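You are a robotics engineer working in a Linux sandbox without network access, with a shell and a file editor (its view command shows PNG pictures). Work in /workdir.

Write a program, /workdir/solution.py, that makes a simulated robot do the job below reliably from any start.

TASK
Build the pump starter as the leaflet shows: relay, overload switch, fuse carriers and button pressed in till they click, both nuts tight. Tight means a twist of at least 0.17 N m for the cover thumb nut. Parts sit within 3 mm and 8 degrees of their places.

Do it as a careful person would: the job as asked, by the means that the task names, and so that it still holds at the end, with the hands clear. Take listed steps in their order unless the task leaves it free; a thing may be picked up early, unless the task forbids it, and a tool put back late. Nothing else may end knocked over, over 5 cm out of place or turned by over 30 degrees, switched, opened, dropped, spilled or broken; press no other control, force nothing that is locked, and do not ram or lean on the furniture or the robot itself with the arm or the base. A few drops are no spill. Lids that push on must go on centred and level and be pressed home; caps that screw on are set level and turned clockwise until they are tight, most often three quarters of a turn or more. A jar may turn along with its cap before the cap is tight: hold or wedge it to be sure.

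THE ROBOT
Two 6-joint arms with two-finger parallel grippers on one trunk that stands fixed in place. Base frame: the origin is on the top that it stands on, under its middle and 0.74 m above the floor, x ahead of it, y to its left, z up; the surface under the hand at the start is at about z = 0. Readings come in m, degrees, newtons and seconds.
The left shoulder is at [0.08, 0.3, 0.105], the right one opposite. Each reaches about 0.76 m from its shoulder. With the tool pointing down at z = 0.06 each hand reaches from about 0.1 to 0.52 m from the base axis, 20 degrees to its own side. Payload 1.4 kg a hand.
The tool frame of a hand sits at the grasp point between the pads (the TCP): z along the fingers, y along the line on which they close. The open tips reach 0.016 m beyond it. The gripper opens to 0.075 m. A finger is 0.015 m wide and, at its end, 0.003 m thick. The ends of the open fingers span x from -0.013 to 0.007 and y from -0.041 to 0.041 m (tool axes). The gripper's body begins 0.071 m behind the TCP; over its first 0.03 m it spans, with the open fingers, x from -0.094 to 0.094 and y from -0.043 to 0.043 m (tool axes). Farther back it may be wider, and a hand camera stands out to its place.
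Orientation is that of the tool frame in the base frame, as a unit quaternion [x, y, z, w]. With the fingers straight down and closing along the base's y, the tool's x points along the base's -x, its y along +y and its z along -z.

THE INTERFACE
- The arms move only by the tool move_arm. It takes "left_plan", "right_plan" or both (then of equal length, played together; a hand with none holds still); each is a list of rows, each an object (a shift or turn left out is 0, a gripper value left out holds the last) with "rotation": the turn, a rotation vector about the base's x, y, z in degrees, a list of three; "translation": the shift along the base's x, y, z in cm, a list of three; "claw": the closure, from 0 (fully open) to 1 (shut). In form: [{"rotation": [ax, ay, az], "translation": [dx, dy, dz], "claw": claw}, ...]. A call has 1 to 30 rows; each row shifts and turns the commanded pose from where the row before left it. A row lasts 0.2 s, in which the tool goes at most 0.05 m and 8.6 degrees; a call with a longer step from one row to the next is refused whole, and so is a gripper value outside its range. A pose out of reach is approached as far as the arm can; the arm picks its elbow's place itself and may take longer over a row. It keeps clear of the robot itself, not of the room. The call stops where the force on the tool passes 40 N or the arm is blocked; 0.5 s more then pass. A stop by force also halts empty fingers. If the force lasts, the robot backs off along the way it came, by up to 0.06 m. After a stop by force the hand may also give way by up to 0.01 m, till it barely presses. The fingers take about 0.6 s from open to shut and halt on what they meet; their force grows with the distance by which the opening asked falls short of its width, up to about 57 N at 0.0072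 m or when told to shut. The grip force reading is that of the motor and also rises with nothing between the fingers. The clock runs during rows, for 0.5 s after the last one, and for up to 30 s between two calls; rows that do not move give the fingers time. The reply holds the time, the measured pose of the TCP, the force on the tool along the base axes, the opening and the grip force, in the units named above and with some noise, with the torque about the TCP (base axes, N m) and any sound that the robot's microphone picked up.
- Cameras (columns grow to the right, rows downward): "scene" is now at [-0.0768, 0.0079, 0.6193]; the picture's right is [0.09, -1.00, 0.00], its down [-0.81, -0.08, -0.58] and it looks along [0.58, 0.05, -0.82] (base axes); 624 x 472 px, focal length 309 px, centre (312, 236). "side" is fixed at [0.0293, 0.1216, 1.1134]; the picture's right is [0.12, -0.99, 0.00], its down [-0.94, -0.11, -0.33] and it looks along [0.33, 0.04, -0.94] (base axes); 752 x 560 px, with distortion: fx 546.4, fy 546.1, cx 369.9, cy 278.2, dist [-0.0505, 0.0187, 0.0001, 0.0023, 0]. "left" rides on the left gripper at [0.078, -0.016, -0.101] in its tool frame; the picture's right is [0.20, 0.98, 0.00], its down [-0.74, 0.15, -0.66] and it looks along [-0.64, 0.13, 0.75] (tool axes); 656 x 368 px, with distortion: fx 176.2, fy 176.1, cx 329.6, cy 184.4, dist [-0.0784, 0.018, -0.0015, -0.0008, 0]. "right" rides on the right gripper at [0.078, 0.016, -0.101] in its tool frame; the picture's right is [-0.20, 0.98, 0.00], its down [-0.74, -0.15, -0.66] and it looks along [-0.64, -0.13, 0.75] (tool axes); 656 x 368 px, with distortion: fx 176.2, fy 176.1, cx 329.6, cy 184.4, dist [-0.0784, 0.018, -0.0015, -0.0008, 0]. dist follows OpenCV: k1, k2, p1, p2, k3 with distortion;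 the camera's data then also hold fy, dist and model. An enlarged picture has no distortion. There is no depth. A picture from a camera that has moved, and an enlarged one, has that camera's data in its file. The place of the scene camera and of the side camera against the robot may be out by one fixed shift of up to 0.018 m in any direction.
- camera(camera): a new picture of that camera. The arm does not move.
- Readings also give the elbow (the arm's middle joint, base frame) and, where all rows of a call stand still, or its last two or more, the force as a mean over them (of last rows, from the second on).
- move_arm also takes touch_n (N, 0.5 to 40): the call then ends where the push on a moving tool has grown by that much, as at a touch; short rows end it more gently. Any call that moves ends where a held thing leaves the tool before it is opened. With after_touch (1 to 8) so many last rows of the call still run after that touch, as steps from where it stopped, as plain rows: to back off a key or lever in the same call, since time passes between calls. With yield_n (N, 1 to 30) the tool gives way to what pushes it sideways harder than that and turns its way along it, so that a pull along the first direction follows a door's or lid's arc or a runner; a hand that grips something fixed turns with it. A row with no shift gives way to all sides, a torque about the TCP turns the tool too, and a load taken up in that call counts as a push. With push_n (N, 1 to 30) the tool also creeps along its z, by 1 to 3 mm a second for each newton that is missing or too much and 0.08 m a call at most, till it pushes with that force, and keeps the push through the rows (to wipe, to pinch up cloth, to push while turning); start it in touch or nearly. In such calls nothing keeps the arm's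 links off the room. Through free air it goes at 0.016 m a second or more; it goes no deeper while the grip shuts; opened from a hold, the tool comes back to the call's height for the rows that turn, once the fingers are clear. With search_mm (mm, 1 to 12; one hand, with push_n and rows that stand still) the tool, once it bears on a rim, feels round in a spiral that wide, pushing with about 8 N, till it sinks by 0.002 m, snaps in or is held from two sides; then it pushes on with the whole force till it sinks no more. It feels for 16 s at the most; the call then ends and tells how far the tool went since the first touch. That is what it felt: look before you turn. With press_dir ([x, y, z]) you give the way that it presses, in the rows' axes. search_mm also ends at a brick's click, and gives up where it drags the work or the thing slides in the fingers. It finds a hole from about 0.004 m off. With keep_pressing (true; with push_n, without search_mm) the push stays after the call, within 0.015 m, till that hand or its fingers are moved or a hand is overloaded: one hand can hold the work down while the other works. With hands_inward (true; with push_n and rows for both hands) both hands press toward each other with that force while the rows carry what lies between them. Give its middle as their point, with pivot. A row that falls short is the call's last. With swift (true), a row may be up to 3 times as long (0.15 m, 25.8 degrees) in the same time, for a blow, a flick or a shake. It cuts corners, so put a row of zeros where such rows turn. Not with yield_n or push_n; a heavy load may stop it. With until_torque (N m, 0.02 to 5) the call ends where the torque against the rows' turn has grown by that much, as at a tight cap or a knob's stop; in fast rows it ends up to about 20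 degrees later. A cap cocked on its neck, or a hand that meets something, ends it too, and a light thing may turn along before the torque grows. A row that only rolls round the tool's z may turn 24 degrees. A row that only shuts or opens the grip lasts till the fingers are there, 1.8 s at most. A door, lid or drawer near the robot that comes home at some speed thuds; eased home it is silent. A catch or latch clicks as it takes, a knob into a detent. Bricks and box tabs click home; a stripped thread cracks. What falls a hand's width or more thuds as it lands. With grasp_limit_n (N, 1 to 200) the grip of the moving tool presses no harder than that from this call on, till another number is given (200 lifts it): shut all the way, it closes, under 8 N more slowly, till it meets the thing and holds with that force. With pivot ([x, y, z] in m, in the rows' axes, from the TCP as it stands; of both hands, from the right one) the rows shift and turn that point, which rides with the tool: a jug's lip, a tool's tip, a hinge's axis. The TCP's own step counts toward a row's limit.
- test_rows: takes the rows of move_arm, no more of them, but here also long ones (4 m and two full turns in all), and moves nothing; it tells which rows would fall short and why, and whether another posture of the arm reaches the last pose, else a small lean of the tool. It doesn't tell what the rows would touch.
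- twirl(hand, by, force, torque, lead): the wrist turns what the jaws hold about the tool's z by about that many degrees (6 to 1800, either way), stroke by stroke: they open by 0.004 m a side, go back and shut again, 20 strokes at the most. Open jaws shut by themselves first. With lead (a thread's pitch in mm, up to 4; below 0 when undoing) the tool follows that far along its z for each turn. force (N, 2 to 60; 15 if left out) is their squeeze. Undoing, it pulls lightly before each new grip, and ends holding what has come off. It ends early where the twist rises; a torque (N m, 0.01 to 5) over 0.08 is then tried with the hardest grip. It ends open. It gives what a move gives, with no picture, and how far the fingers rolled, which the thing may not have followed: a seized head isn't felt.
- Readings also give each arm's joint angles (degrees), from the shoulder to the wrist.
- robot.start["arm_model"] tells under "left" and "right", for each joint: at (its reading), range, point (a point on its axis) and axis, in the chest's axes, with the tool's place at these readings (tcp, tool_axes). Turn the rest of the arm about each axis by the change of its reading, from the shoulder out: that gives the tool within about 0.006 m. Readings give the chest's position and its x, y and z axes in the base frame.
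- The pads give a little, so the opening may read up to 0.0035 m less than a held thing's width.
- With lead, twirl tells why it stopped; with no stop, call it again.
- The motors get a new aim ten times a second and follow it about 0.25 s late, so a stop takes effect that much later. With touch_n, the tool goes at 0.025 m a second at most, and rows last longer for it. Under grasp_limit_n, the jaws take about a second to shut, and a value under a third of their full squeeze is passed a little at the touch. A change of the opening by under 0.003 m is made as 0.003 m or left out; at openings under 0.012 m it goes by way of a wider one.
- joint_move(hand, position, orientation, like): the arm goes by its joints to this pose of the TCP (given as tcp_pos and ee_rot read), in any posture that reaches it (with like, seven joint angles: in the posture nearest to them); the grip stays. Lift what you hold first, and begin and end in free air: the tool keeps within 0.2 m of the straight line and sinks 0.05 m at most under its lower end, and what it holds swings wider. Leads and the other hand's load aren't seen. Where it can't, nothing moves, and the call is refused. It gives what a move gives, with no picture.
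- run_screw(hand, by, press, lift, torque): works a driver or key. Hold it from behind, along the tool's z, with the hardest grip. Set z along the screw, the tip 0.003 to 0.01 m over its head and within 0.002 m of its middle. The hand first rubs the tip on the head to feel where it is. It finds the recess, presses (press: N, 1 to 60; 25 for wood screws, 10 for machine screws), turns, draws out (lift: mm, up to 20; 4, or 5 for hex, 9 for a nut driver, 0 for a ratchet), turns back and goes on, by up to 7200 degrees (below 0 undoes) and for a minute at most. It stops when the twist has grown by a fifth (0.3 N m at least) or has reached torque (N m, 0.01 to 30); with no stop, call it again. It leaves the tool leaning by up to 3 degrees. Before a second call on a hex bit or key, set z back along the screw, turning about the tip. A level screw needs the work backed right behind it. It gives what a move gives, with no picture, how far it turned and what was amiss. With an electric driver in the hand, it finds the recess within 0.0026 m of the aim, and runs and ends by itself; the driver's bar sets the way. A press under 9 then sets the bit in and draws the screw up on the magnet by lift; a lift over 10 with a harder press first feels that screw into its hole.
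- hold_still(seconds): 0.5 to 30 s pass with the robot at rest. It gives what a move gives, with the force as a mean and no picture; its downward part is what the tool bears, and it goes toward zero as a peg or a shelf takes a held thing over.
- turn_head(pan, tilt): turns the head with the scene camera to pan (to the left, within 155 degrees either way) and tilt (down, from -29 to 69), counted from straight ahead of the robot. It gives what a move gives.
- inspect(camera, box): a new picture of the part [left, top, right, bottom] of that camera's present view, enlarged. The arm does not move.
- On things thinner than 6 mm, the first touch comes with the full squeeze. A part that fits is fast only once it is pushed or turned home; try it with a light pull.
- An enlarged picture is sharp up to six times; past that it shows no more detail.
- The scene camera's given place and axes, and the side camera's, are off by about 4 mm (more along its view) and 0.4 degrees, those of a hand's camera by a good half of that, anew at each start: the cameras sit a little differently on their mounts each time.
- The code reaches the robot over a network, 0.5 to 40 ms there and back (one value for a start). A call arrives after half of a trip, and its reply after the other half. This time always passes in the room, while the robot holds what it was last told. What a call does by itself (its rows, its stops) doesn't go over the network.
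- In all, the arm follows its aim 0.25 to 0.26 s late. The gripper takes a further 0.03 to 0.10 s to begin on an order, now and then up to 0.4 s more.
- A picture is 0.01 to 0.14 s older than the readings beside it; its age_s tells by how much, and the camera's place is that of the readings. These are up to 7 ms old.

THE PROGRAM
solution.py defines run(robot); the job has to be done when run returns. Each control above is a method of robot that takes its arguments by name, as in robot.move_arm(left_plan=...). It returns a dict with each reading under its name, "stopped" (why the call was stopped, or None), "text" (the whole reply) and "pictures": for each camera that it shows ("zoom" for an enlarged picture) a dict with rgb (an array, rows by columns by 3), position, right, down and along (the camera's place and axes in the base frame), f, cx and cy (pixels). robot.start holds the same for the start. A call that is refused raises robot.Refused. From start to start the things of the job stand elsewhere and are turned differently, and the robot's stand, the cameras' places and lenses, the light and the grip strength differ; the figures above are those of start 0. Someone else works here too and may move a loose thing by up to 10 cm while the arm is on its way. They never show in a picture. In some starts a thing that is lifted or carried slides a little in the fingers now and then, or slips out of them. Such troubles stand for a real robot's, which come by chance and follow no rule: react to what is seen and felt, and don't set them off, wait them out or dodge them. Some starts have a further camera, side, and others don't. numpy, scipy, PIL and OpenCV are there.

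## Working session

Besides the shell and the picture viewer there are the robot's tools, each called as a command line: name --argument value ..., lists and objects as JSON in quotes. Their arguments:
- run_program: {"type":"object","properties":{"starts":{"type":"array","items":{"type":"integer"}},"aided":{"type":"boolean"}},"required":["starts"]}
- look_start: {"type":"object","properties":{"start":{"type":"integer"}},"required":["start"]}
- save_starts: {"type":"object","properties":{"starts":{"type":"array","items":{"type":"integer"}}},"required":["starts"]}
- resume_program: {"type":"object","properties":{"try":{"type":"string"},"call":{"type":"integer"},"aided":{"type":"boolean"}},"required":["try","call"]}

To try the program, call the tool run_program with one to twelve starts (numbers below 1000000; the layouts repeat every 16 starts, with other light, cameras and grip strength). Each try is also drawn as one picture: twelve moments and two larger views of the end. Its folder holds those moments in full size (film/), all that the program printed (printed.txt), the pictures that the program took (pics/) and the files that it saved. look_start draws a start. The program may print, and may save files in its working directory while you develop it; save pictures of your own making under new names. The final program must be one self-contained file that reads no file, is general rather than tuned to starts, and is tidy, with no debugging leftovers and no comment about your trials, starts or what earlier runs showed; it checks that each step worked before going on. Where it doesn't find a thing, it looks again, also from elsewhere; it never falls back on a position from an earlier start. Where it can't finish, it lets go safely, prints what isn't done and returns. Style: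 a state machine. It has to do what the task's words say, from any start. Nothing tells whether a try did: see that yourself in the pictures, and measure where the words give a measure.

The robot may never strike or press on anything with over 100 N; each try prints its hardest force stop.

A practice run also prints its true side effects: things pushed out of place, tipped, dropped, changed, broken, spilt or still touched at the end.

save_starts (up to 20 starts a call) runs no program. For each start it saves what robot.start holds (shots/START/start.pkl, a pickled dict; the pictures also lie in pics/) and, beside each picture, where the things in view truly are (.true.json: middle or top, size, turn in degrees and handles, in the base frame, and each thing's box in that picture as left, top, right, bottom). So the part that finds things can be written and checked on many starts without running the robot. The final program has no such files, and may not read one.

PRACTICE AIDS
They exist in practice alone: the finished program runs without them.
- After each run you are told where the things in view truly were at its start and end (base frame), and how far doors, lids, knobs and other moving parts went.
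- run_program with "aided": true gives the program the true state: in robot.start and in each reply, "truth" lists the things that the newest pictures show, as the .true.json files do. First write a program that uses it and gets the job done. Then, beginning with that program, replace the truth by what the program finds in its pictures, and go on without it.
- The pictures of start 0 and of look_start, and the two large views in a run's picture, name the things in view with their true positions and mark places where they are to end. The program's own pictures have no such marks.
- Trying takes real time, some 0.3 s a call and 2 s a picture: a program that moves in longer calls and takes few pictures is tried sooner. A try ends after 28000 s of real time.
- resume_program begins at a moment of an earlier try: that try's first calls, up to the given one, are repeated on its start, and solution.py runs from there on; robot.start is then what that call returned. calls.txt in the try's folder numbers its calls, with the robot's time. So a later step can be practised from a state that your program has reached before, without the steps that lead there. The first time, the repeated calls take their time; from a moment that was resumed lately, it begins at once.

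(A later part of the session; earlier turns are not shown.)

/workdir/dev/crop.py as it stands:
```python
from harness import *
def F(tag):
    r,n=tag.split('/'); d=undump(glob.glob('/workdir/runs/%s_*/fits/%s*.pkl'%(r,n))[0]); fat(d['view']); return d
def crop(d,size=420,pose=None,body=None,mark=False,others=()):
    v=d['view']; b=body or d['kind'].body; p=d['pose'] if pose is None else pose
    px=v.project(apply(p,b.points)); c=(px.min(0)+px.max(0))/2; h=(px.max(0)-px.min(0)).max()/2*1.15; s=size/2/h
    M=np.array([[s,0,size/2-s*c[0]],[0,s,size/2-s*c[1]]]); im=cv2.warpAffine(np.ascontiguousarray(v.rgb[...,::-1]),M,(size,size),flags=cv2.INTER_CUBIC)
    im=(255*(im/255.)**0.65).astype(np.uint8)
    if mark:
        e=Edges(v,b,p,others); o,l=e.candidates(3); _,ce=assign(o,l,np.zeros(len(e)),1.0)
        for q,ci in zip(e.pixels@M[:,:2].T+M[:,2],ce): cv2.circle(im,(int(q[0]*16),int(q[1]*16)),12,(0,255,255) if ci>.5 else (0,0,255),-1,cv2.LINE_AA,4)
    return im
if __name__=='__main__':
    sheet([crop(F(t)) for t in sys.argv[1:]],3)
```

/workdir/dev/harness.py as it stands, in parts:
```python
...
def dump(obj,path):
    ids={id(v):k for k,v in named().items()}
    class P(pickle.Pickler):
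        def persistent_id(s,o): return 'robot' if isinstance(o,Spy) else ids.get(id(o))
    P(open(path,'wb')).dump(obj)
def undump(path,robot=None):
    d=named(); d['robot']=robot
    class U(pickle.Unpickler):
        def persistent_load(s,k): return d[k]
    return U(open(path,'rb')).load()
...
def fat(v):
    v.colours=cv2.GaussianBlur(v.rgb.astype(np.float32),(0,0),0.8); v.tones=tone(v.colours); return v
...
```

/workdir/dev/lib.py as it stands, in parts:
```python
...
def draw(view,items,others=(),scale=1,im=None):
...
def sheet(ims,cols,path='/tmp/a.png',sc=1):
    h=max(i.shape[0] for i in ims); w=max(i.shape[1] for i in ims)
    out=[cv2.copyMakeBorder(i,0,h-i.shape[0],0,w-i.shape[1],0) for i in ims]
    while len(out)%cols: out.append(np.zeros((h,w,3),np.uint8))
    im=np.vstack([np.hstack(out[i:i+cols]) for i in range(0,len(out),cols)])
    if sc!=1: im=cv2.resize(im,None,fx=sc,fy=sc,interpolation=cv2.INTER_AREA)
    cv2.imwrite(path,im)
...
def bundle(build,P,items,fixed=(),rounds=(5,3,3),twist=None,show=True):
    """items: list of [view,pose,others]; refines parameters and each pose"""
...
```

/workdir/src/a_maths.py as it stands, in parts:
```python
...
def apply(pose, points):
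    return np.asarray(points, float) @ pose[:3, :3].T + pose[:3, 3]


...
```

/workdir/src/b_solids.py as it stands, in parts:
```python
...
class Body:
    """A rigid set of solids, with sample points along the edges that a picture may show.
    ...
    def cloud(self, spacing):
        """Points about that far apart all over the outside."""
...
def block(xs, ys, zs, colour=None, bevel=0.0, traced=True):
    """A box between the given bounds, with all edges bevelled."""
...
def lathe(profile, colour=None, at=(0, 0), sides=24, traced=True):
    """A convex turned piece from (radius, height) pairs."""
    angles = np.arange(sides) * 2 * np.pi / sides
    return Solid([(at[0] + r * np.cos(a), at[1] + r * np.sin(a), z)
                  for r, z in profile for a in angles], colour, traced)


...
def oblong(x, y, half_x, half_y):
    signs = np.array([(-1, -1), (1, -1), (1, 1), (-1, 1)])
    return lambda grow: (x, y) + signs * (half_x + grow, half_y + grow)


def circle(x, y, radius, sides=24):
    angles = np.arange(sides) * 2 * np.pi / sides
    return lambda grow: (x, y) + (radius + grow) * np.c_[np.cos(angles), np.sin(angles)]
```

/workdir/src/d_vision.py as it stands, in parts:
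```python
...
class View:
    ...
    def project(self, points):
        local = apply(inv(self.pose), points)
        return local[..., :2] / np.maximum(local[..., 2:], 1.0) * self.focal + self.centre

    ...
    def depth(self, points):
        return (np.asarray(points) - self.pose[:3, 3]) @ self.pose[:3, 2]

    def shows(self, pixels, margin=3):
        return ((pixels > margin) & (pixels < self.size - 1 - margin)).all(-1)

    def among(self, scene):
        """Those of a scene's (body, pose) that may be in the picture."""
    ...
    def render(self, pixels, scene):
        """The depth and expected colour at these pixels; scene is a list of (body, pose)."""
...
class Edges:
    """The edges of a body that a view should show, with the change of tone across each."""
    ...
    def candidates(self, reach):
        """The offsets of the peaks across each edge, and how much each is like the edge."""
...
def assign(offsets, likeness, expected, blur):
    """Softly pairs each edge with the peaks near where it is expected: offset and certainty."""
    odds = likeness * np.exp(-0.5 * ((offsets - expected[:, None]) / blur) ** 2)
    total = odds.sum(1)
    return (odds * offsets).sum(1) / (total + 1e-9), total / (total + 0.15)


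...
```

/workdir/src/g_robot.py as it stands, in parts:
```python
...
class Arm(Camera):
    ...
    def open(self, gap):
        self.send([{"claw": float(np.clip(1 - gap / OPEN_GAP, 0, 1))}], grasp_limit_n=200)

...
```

View /tmp/a.png

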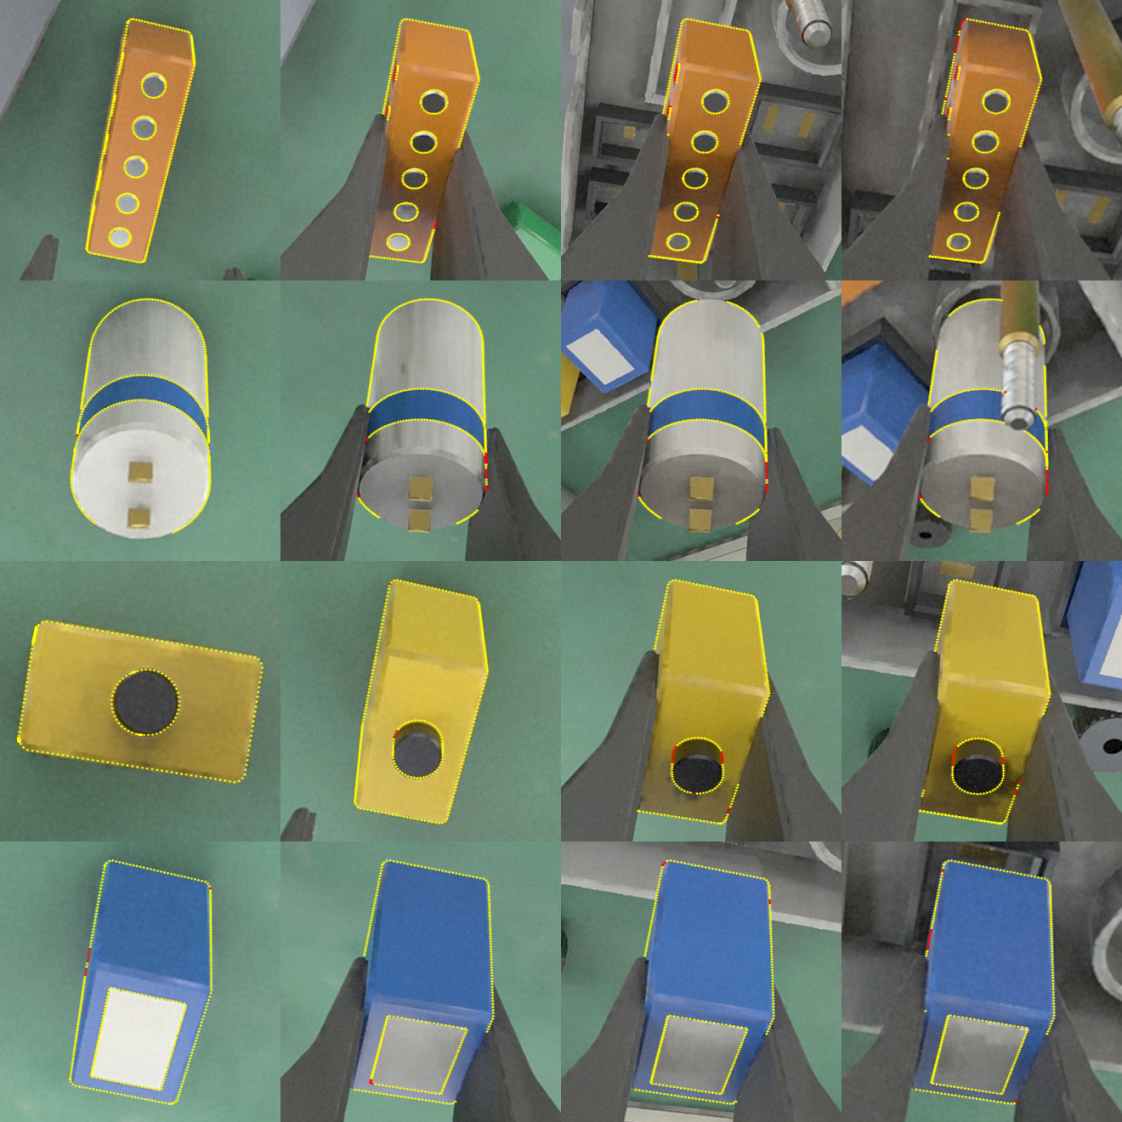

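```bash
cd /workdir/dev; cat > t.py <<'E'
from crop import *
ims=[]
for body,n in((Body([block((8,58),(-44,-2),(13,22),GREY)]),2),(Body([block((-12,56),(9,45),(13,22),GREY)]),1),(Body([block((-62,-25),(-28,44),(13,27),GREY)]),1)):
  best=[]
  for f in sorted(glob.glob('/workdir/runs/01[3567]_*/fits/*hous.pkl')):
    d=undump(f); v=d['view']; p=d['pose']
    px=v.project(apply(p,body.points))
    if not v.shows(px).all(): continue
    c=apply(p,body.points.mean(0)); grid=v.project(apply(p,body.cloud(8)))
    oth=d['others']+[(h.body,t@g) for s,t,gp,h,g in d['arms'] if h]
    free=1-np.isfinite(v.render(grid,oth)[0]).mean()
    best.append((v.focal[0]/v.depth(c)*free**3,f))
  best.sort(reverse=True)
  for s,f in best[:n]:
    d=undump(f); fat(d['view']); print(s,f); ims.append(crop(d,600,body=body))
sheet(ims,2)
E
python3 t.py
```

```text
2.3542696477078877 /workdir/runs/017_start0/fits/0356_7_hous.pkl
2.320862567006688 /workdir/runs/017_start0/fits/0394_3_hous.pkl
1.7242997136032485 /workdir/runs/017_start0/fits/0356_7_hous.pkl
2.7727147938201173 /workdir/runs/015_start0/fits/0132_3_hous.pkl
```

View /tmp/a.png

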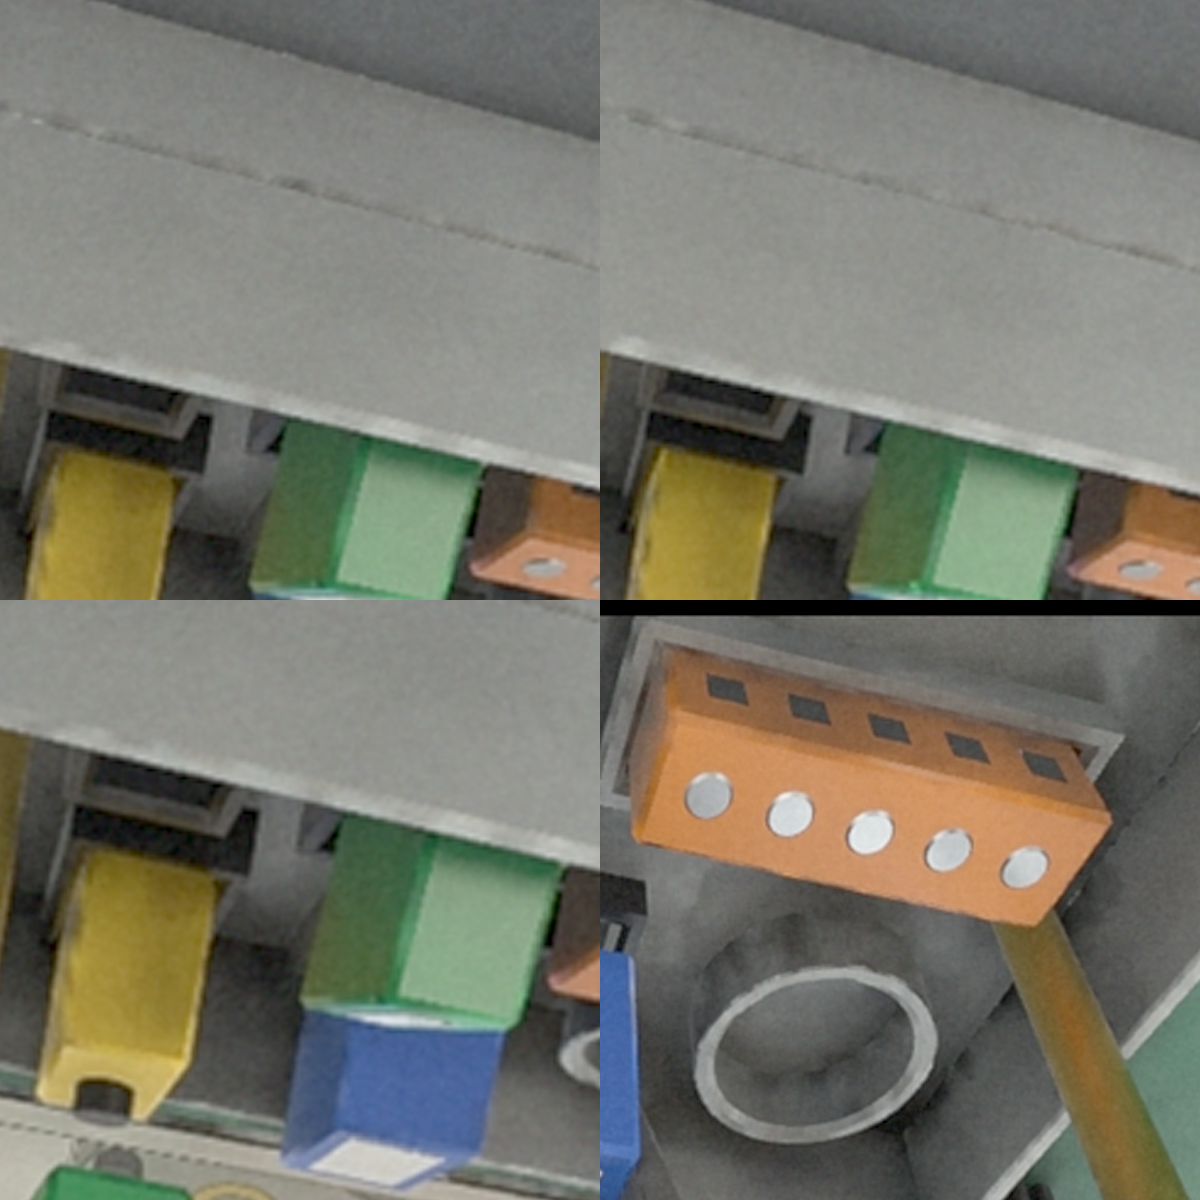

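```bash
cd /workdir/dev; cat > pm2.py <<'E'
from crop import *
import lib
def build(P):
    T=P['top']; b=P['b']; ox,oy=P['ox'],P['oy']; ix,iy=P['ix'],P['iy']; FL=P['fl']
    solids = [block((-P['px'],P['px']), (-P['py'],P['py']), (0, P['pz']), STEEL,P['pb']),
              block((-77, 77), (-52, 52), (8.5, FL), FLOOR_GREY, traced=False),
              block((-ox, ox), (iy, oy), (6, T), GREY, b),
              block((-ox, ox), (-oy, -iy), (6, P['nf']), GREY, b)]
    n=P['nw']
    for span in ((-ox, P['n1']-n), (P['n1']+n, P['n2']-n), (P['n2']+n, ox)):
        solids.append(block(span, (-oy, -iy), (P['nf'] - 2, T), GREY, b))
    for side in (-1, 1):
        stud=side*P['sx']
        solids += [block((side * ix, side * ox), (-oy, oy), (6, T), GREY, b),
                   lathe([(P['r1'], 12), (P['r1'], P['sh']-.5),(P['r1']-.5,P['sh'])], BRASS, (stud, 0), 16),
                   lathe([(P['r2'], 75), (P['r2'], P['st'] - 1), (P['r2']-1, P['st'])], WHITE, (stud, 0), 16),
                   block((side * 78, side * 95), (-11, 11), (8, 14))]
        solids += [lathe([(6, 8), (6, 12)], None, (side * 96, y), 8) for y in (-61.5, 61.5)]
    def wall(thickness, top,c):
        return [(0, FL), (0, top - P['cz']), (c, top), (thickness, top), (thickness, FL)]
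    for i,(half_x, half_y) in enumerate(((11, 14), (9, 16),(7, 18), (7, 18))):
        x,y=P['x%d'%i],P['y%d'%i]; pitch=half_y/2
        solids += rim(oblong(x, y, half_x+P['cl'], half_y+P['cl']), wall(P['th'], P['rt'],P['c']), DARK)
        half = half_x*P['gx']/10
        solids += [block((x - half, x + half), (v - P['gy'], v + P['gy']), (FL-.01, FL + P['gz']), GOLD) for v in (y - pitch, y + pitch)]
    solids += rim(oblong(P['x4'],P['y4'], 27+P['cl4'], 8+P['cl4']), wall(P['th4'], P['rt4'],P['c4']), GREY)
    solids += rim(circle(P['x5'],P['y5'], 15+P['cl5']), wall(P['th5'], P['rt5'],P['c4']), GREY)
    return Body(solids,1.9)
P=dict(top=41,b=.6,ox=78,oy=53,ix=74.9,iy=49.9,fl=13,px=104.5,py=69.7,pz=8,pb=.5,nf=21,nw=10.2,n1=-48,n2=-14,sx=67,r1=3.55,sh=75.5,r2=2.4,st=97,cz=1.01,cl=.47,th=2.8,rt=22,c=1,gx=5,gy=2,gz=.2,
 x0=2,y0=26,x1=44,y1=27,x2=18,y2=-23,x3=48,y3=-23,x4=-31,y4=-17,cl4=.35,th4=3.1,rt4=21,c4=1,x5=-44,y5=25,cl5=.35,th5=3.1,rt5=27)
def items():
    out=[]
    fs=sorted(glob.glob('/workdir/runs/013_*/fits/*hous.pkl'))[:15]+sorted(glob.glob('/workdir/runs/01[56]_*/fits/*hous.pkl'))+sorted(glob.glob('/workdir/runs/018_*/fits/*hous.pkl'))[:6]
    for f in fs:
        d=undump(f); v=fat(d['view'])
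        oth=d['others']+[(k.body,p) for k,p in d['things'] if k is not HOUSING]+[(PALMS[s],t) for s,t,g,h,gr in d['arms']]+[(h.body,t@g) for s,t,gp,h,g in d['arms'] if h]
        oth=[(b,p) if b is not getattr(lib,'x',None) else 0 for b,p in oth]
        out.append([v,d['pose'],v.among(oth)])
    return out
if __name__=='__main__':
    it=items(); print(len(it))
    for _ in range(2): P=bundle(build,P,it,('ox','top','sx'),rounds=(3,3))
    pickle.dump(P,open('/tmp/P.pkl','wb'))
    sheet([draw(v,[(build(P),p)],o,1) for v,p,o in it[::5][:6]],2)
E
time python3 pm2.py
```

```text
32
score 0.78 b=-0.01 oy=53.13 ix=75.11 iy=50.01 fl=12.90 px=106.14 py=71.36 pz=9.55 pb=1.24 nf=20.61 nw=10.16 n1=-48.01 n2=-14.01 r1=3.81 sh=76.99 r2=2.69 st=96.63 cz=0.12 cl=0.59 th=2.28 rt=21.12 c=0.64 gx=5.00 gy=2.00 gz=0.53 x0=2.02 y0=25.91 x1=43.85 y1=27.05 x2=18.09 y2=-22.74 x3=47.86 y3=-22.73 x4=-30.92 y4=-17.08 cl4=1.17 th4=2.30 rt4=21.07 c4=-0.15 x5=-44.03 y5=25.17 cl5=0.56 th5=2.92 rt5=26.73
score 0.80 b=-0.01 oy=53.12 ix=75.12 iy=50.00 fl=12.29 px=104.93 py=70.09 pz=8.25 pb=-0.03 nf=20.49 nw=10.15 n1=-48.01 n2=-13.96 r1=3.81 sh=76.97 r2=2.69 st=96.64 cz=0.25 cl=0.92 th=1.30 rt=20.38 c=0.64? gx=4.87 gy=1.87 gz=1.32 x0=1.76 y0=25.70 x1=44.05 y1=26.87 x2=17.91 y2=-22.91 x3=48.03 y3=-22.87 x4=-30.94 y4=-17.09 cl4=0.98 th4=2.49 rt4=21.09 c4=-0.05 x5=-44.01 y5=25.12 cl5=0.38 th5=3.09 rt5=26.85
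real	0m28.364s
user	0m42.499s
sys	0m1.519s
```

View /tmp/a.png

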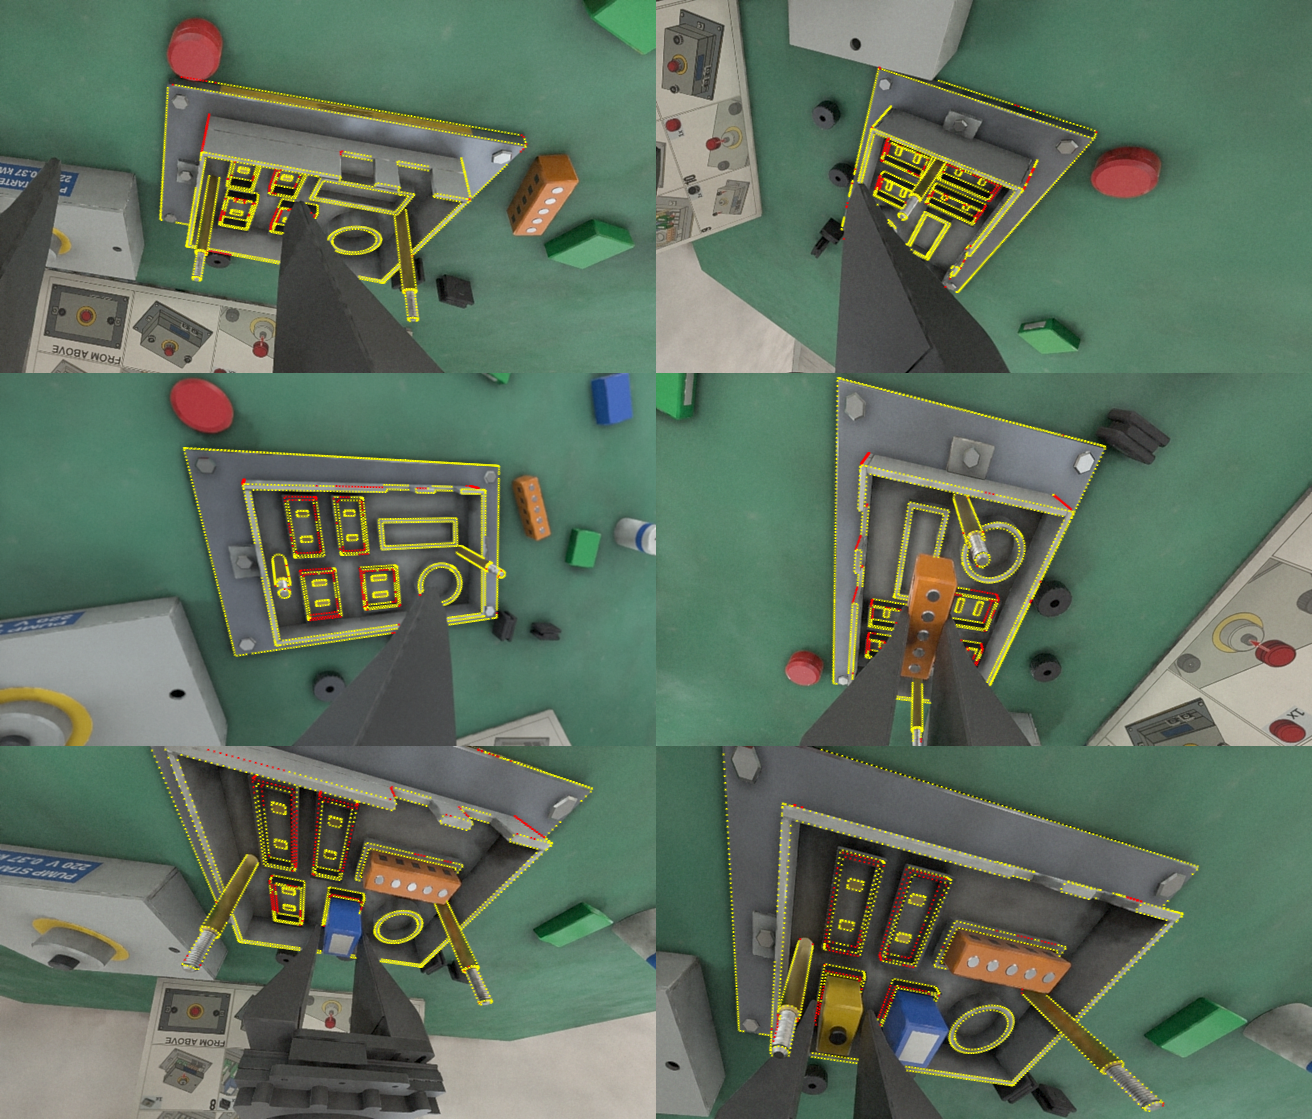

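```bash
cd /workdir/dev; cat > t.py <<'E'
from pm2 import *
import pm2
P=dict(pm2.P); P.update(b=0,pb=0,px=105,py=70,pz=8.2,fl=12.2,nf=20.5,sh=77,r1=3.8,r2=2.7,st=96.6,rt=21.2,gz=.5,oy=53.1,ix=75.1,iy=50,th=2.6,cl=.5,cl4=.5,c4=.7,th4=3,cz=1.3,c=.7)
it=items()
for _ in range(2): P=bundle(build,P,it,('ox','top','sx','b','pb','fl','gz','c','cz','c4','x0','y0','x1','y1','x2','y2','x3','y3','x4','y4','x5','y5','n1','n2'),rounds=(3,3))
b=build(P); st={}
for v,p,o in it:
    e=Edges(v,b,p,o); of,l=e.candidates(3); t,c=assign(of,l,np.zeros(len(e)),1.0)
    sol=np.searchsorted(b.starts,b.ends[e.index,0],side='right')-1
    for s,ci,i in zip(sol,c,e.index):
        A,B_=b.points[b.ends[i]]
        if b.solids[s].colour is not None and np.allclose(b.solids[s].colour,DARK):
            pts=b.solids[s].points; k=[np.flatnonzero(norm(pts-q,axis=1)<1e-6)[0]//2 for q in(A,B_)]
            st.setdefault(tuple(sorted(k)),[]).append(ci)
for k in sorted(st): print(k,len(st[k]),'%.2f'%np.mean(st[k]))
v,p,o=it[-8]; d=dict(view=v,pose=p,kind=None); body=Body([block((-12,58),(-44,45),(13,22),GREY)])
ims=[]
for v,p,o in (it[13],it[25]):
    im=crop(dict(view=v,pose=p,kind=None),640,body=body); ims.append(im)
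sheet(ims,2)
E
python3 t.py
```

```text
score 0.77 oy=53.14 ix=75.14 iy=50.04 px=105.02 py=70.22 pz=8.14 nf=20.28 nw=10.14 r1=3.81 sh=76.98 r2=2.69 st=96.67 cl=0.84 th=2.00 rt=21.28 gx=5.00 gy=1.92 cl4=0.55 th4=2.97 rt4=20.89 cl5=0.27 th5=3.19 rt5=27.10
score 0.77 oy=53.15 ix=75.13 iy=50.04 px=105.00 py=70.20 pz=8.18 nf=20.34 nw=10.14 r1=3.81 sh=77.00 r2=2.68 st=96.69 cl=0.93 th=1.71 rt=20.84 gx=4.98 gy=1.92 cl4=0.54 th4=2.97 rt4=20.95 cl5=0.27 th5=3.19 rt5=27.16
(np.int64(0), np.int64(0)) 2195 0.60
(np.int64(0), np.int64(1)) 67 0.76
(np.int64(1), np.int64(1)) 3425 0.67
(np.int64(1), np.int64(2)) 10 0.87
(np.int64(2), np.int64(2)) 2724 0.73
(np.int64(2), np.int64(3)) 4 0.43
(np.int64(3), np.int64(3)) 4625 0.53
(np.int64(3), np.int64(4)) 1682 0.54
(np.int64(4), np.int64(4)) 2463 0.65
```

View /tmp/a.png

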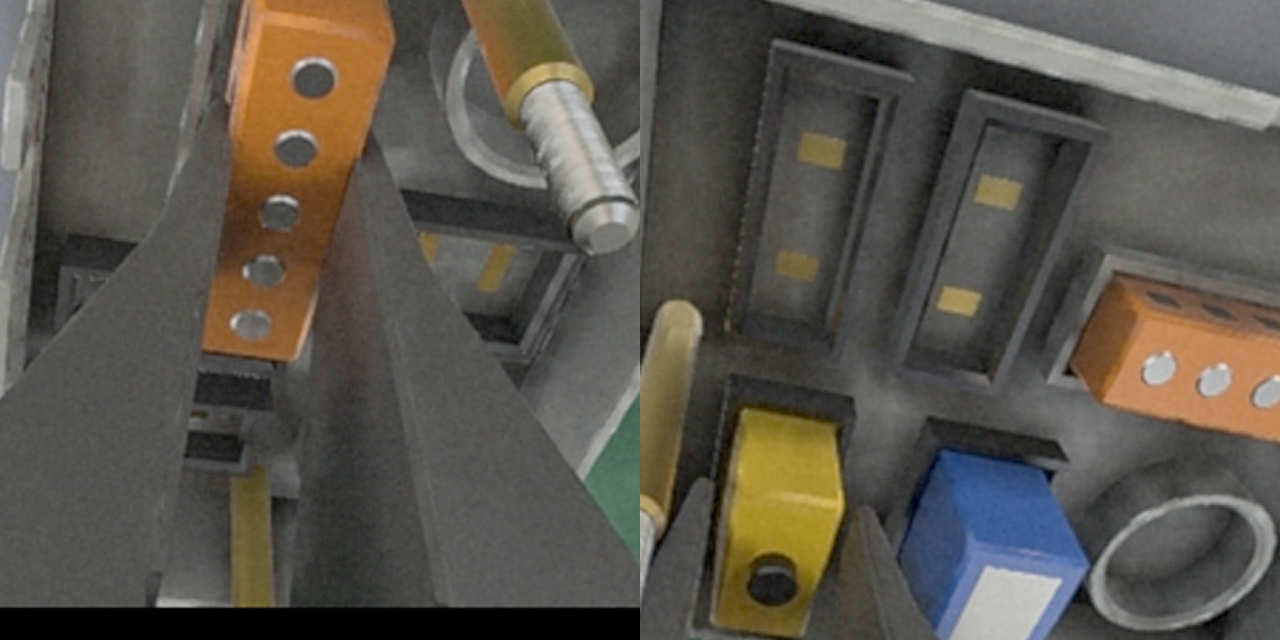

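```bash
cd /workdir/dev; sed -i "s/wall(P\['th'\], P\['rt'\],P\['c'\]), DARK)/wall(P['th'], P['rt'],P['c']), FLOOR_GREY)/" pm2.py; cat > t.py <<'E'
from pm2 import *
import pm2
P=dict(pm2.P); P.update(b=0,pb=0,px=105,py=70,pz=8.2,fl=12.2,nf=20.5,sh=77,r1=3.8,r2=2.7,st=96.6,rt=21.2,gz=.5,oy=53.1,ix=75.1,iy=50,th=2.9,cl=.5,cl4=.5,c4=.7,th4=3,cz=1.3,c=.7)
it=items()
for _ in range(2): P=bundle(build,P,it,('top','sx','b','pb','fl','gz','c','cz','c4'),rounds=(3,3))
E
python3 t.py
```

```text
score 0.81 ox=78.14 oy=53.18 ix=75.22 iy=50.07 px=105.13 py=70.22 pz=8.11 nf=20.31 nw=10.12 n1=-48.12 n2=-14.10 r1=3.82 sh=76.98 r2=2.69 st=96.65 cl=0.74 th=2.43 rt=21.51 gx=5.00 gy=1.98 x0=2.00 y0=26.29 x1=44.12 y1=27.32 x2=18.08 y2=-22.78 x3=48.00 y3=-22.68 x4=-31.01 y4=-17.05 cl4=0.54 th4=2.99 rt4=20.87 x5=-44.14 y5=25.20 cl5=0.30 th5=3.19 rt5=26.93
score 0.81 ox=78.14 oy=53.18 ix=75.22 iy=50.07 px=105.13 py=70.22 pz=8.11 nf=20.32 nw=10.12 n1=-48.12 n2=-14.10 r1=3.82 sh=76.98 r2=2.69 st=96.65 cl=0.75 th=2.42 rt=21.52 gx=5.00 gy=1.98 x0=2.00 y0=26.29 x1=44.13 y1=27.32 x2=18.08 y2=-22.78 x3=47.99 y3=-22.67 x4=-31.00 y4=-17.05 cl4=0.54 th4=2.99 rt4=20.88 x5=-44.15 y5=25.20 cl5=0.30 th5=3.19 rt5=26.93
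```

```bash
cd /workdir/dev; cat > t.py <<'E'
from crop import *
ims=[]
for n in('thumb','butto','cover'):
    c=[]
    for f in sorted(glob.glob('/workdir/runs/01[3-9]_*/fits/*_%s.pkl'%n)):
        d=undump(f); v=d['view']
        if v.shows(v.project(apply(d['pose'],d['kind'].body.points))).all(): c.append((v.focal[0]/v.depth(d['pose'][:3,3]),f))
    c.sort(reverse=True); print(n,len(c),c[:2])
    for s,f in c[:2]:
        d=undump(f); fat(d['view']); ims.append(crop(d,420))
sheet(ims,3)
E
python3 t.py; ls ../runs/00[2-9]*/pics | head -30; ls ../pics | head
```

```text
thumb 9 [(np.float64(1.089031546334874), '/workdir/runs/017_start0/fits/0309_4_thumb.pkl'), (np.float64(1.089017370132088), '/workdir/runs/017_start0/fits/0326_0_thumb.pkl')]
butto 5 [(np.float64(2.0039073142470447), '/workdir/runs/017_start0/fits/0326_1_butto.pkl'), (np.float64(1.9953573806044047), '/workdir/runs/017_start0/fits/0292_1_butto.pkl')]
cover 35 [(np.float64(2.2439353053537348), '/workdir/runs/018_start0/fits/0363_6_cover.pkl'), (np.float64(2.1884859277661493), '/workdir/runs/018_start0/fits/0404_2_cover.pkl')]
../runs/002_start14/pics:
000_left.json
000_left.png
000_right.json
000_right.png
000_scene.json
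000_scene.png
000_side.json
000_side.png
001_zoom.json
001_zoom.png

../runs/003_start14/pics:
000_left.json
000_left.png
000_right.json
000_right.png
000_scene.json
000_scene.png
000_side.json
000_side.png
001_zoom.json
001_zoom.png
002_zoom.json
002_zoom.png
003_zoom.json
003_zoom.png
004_zoom.json
004_zoom.png
005_zoom.json
```

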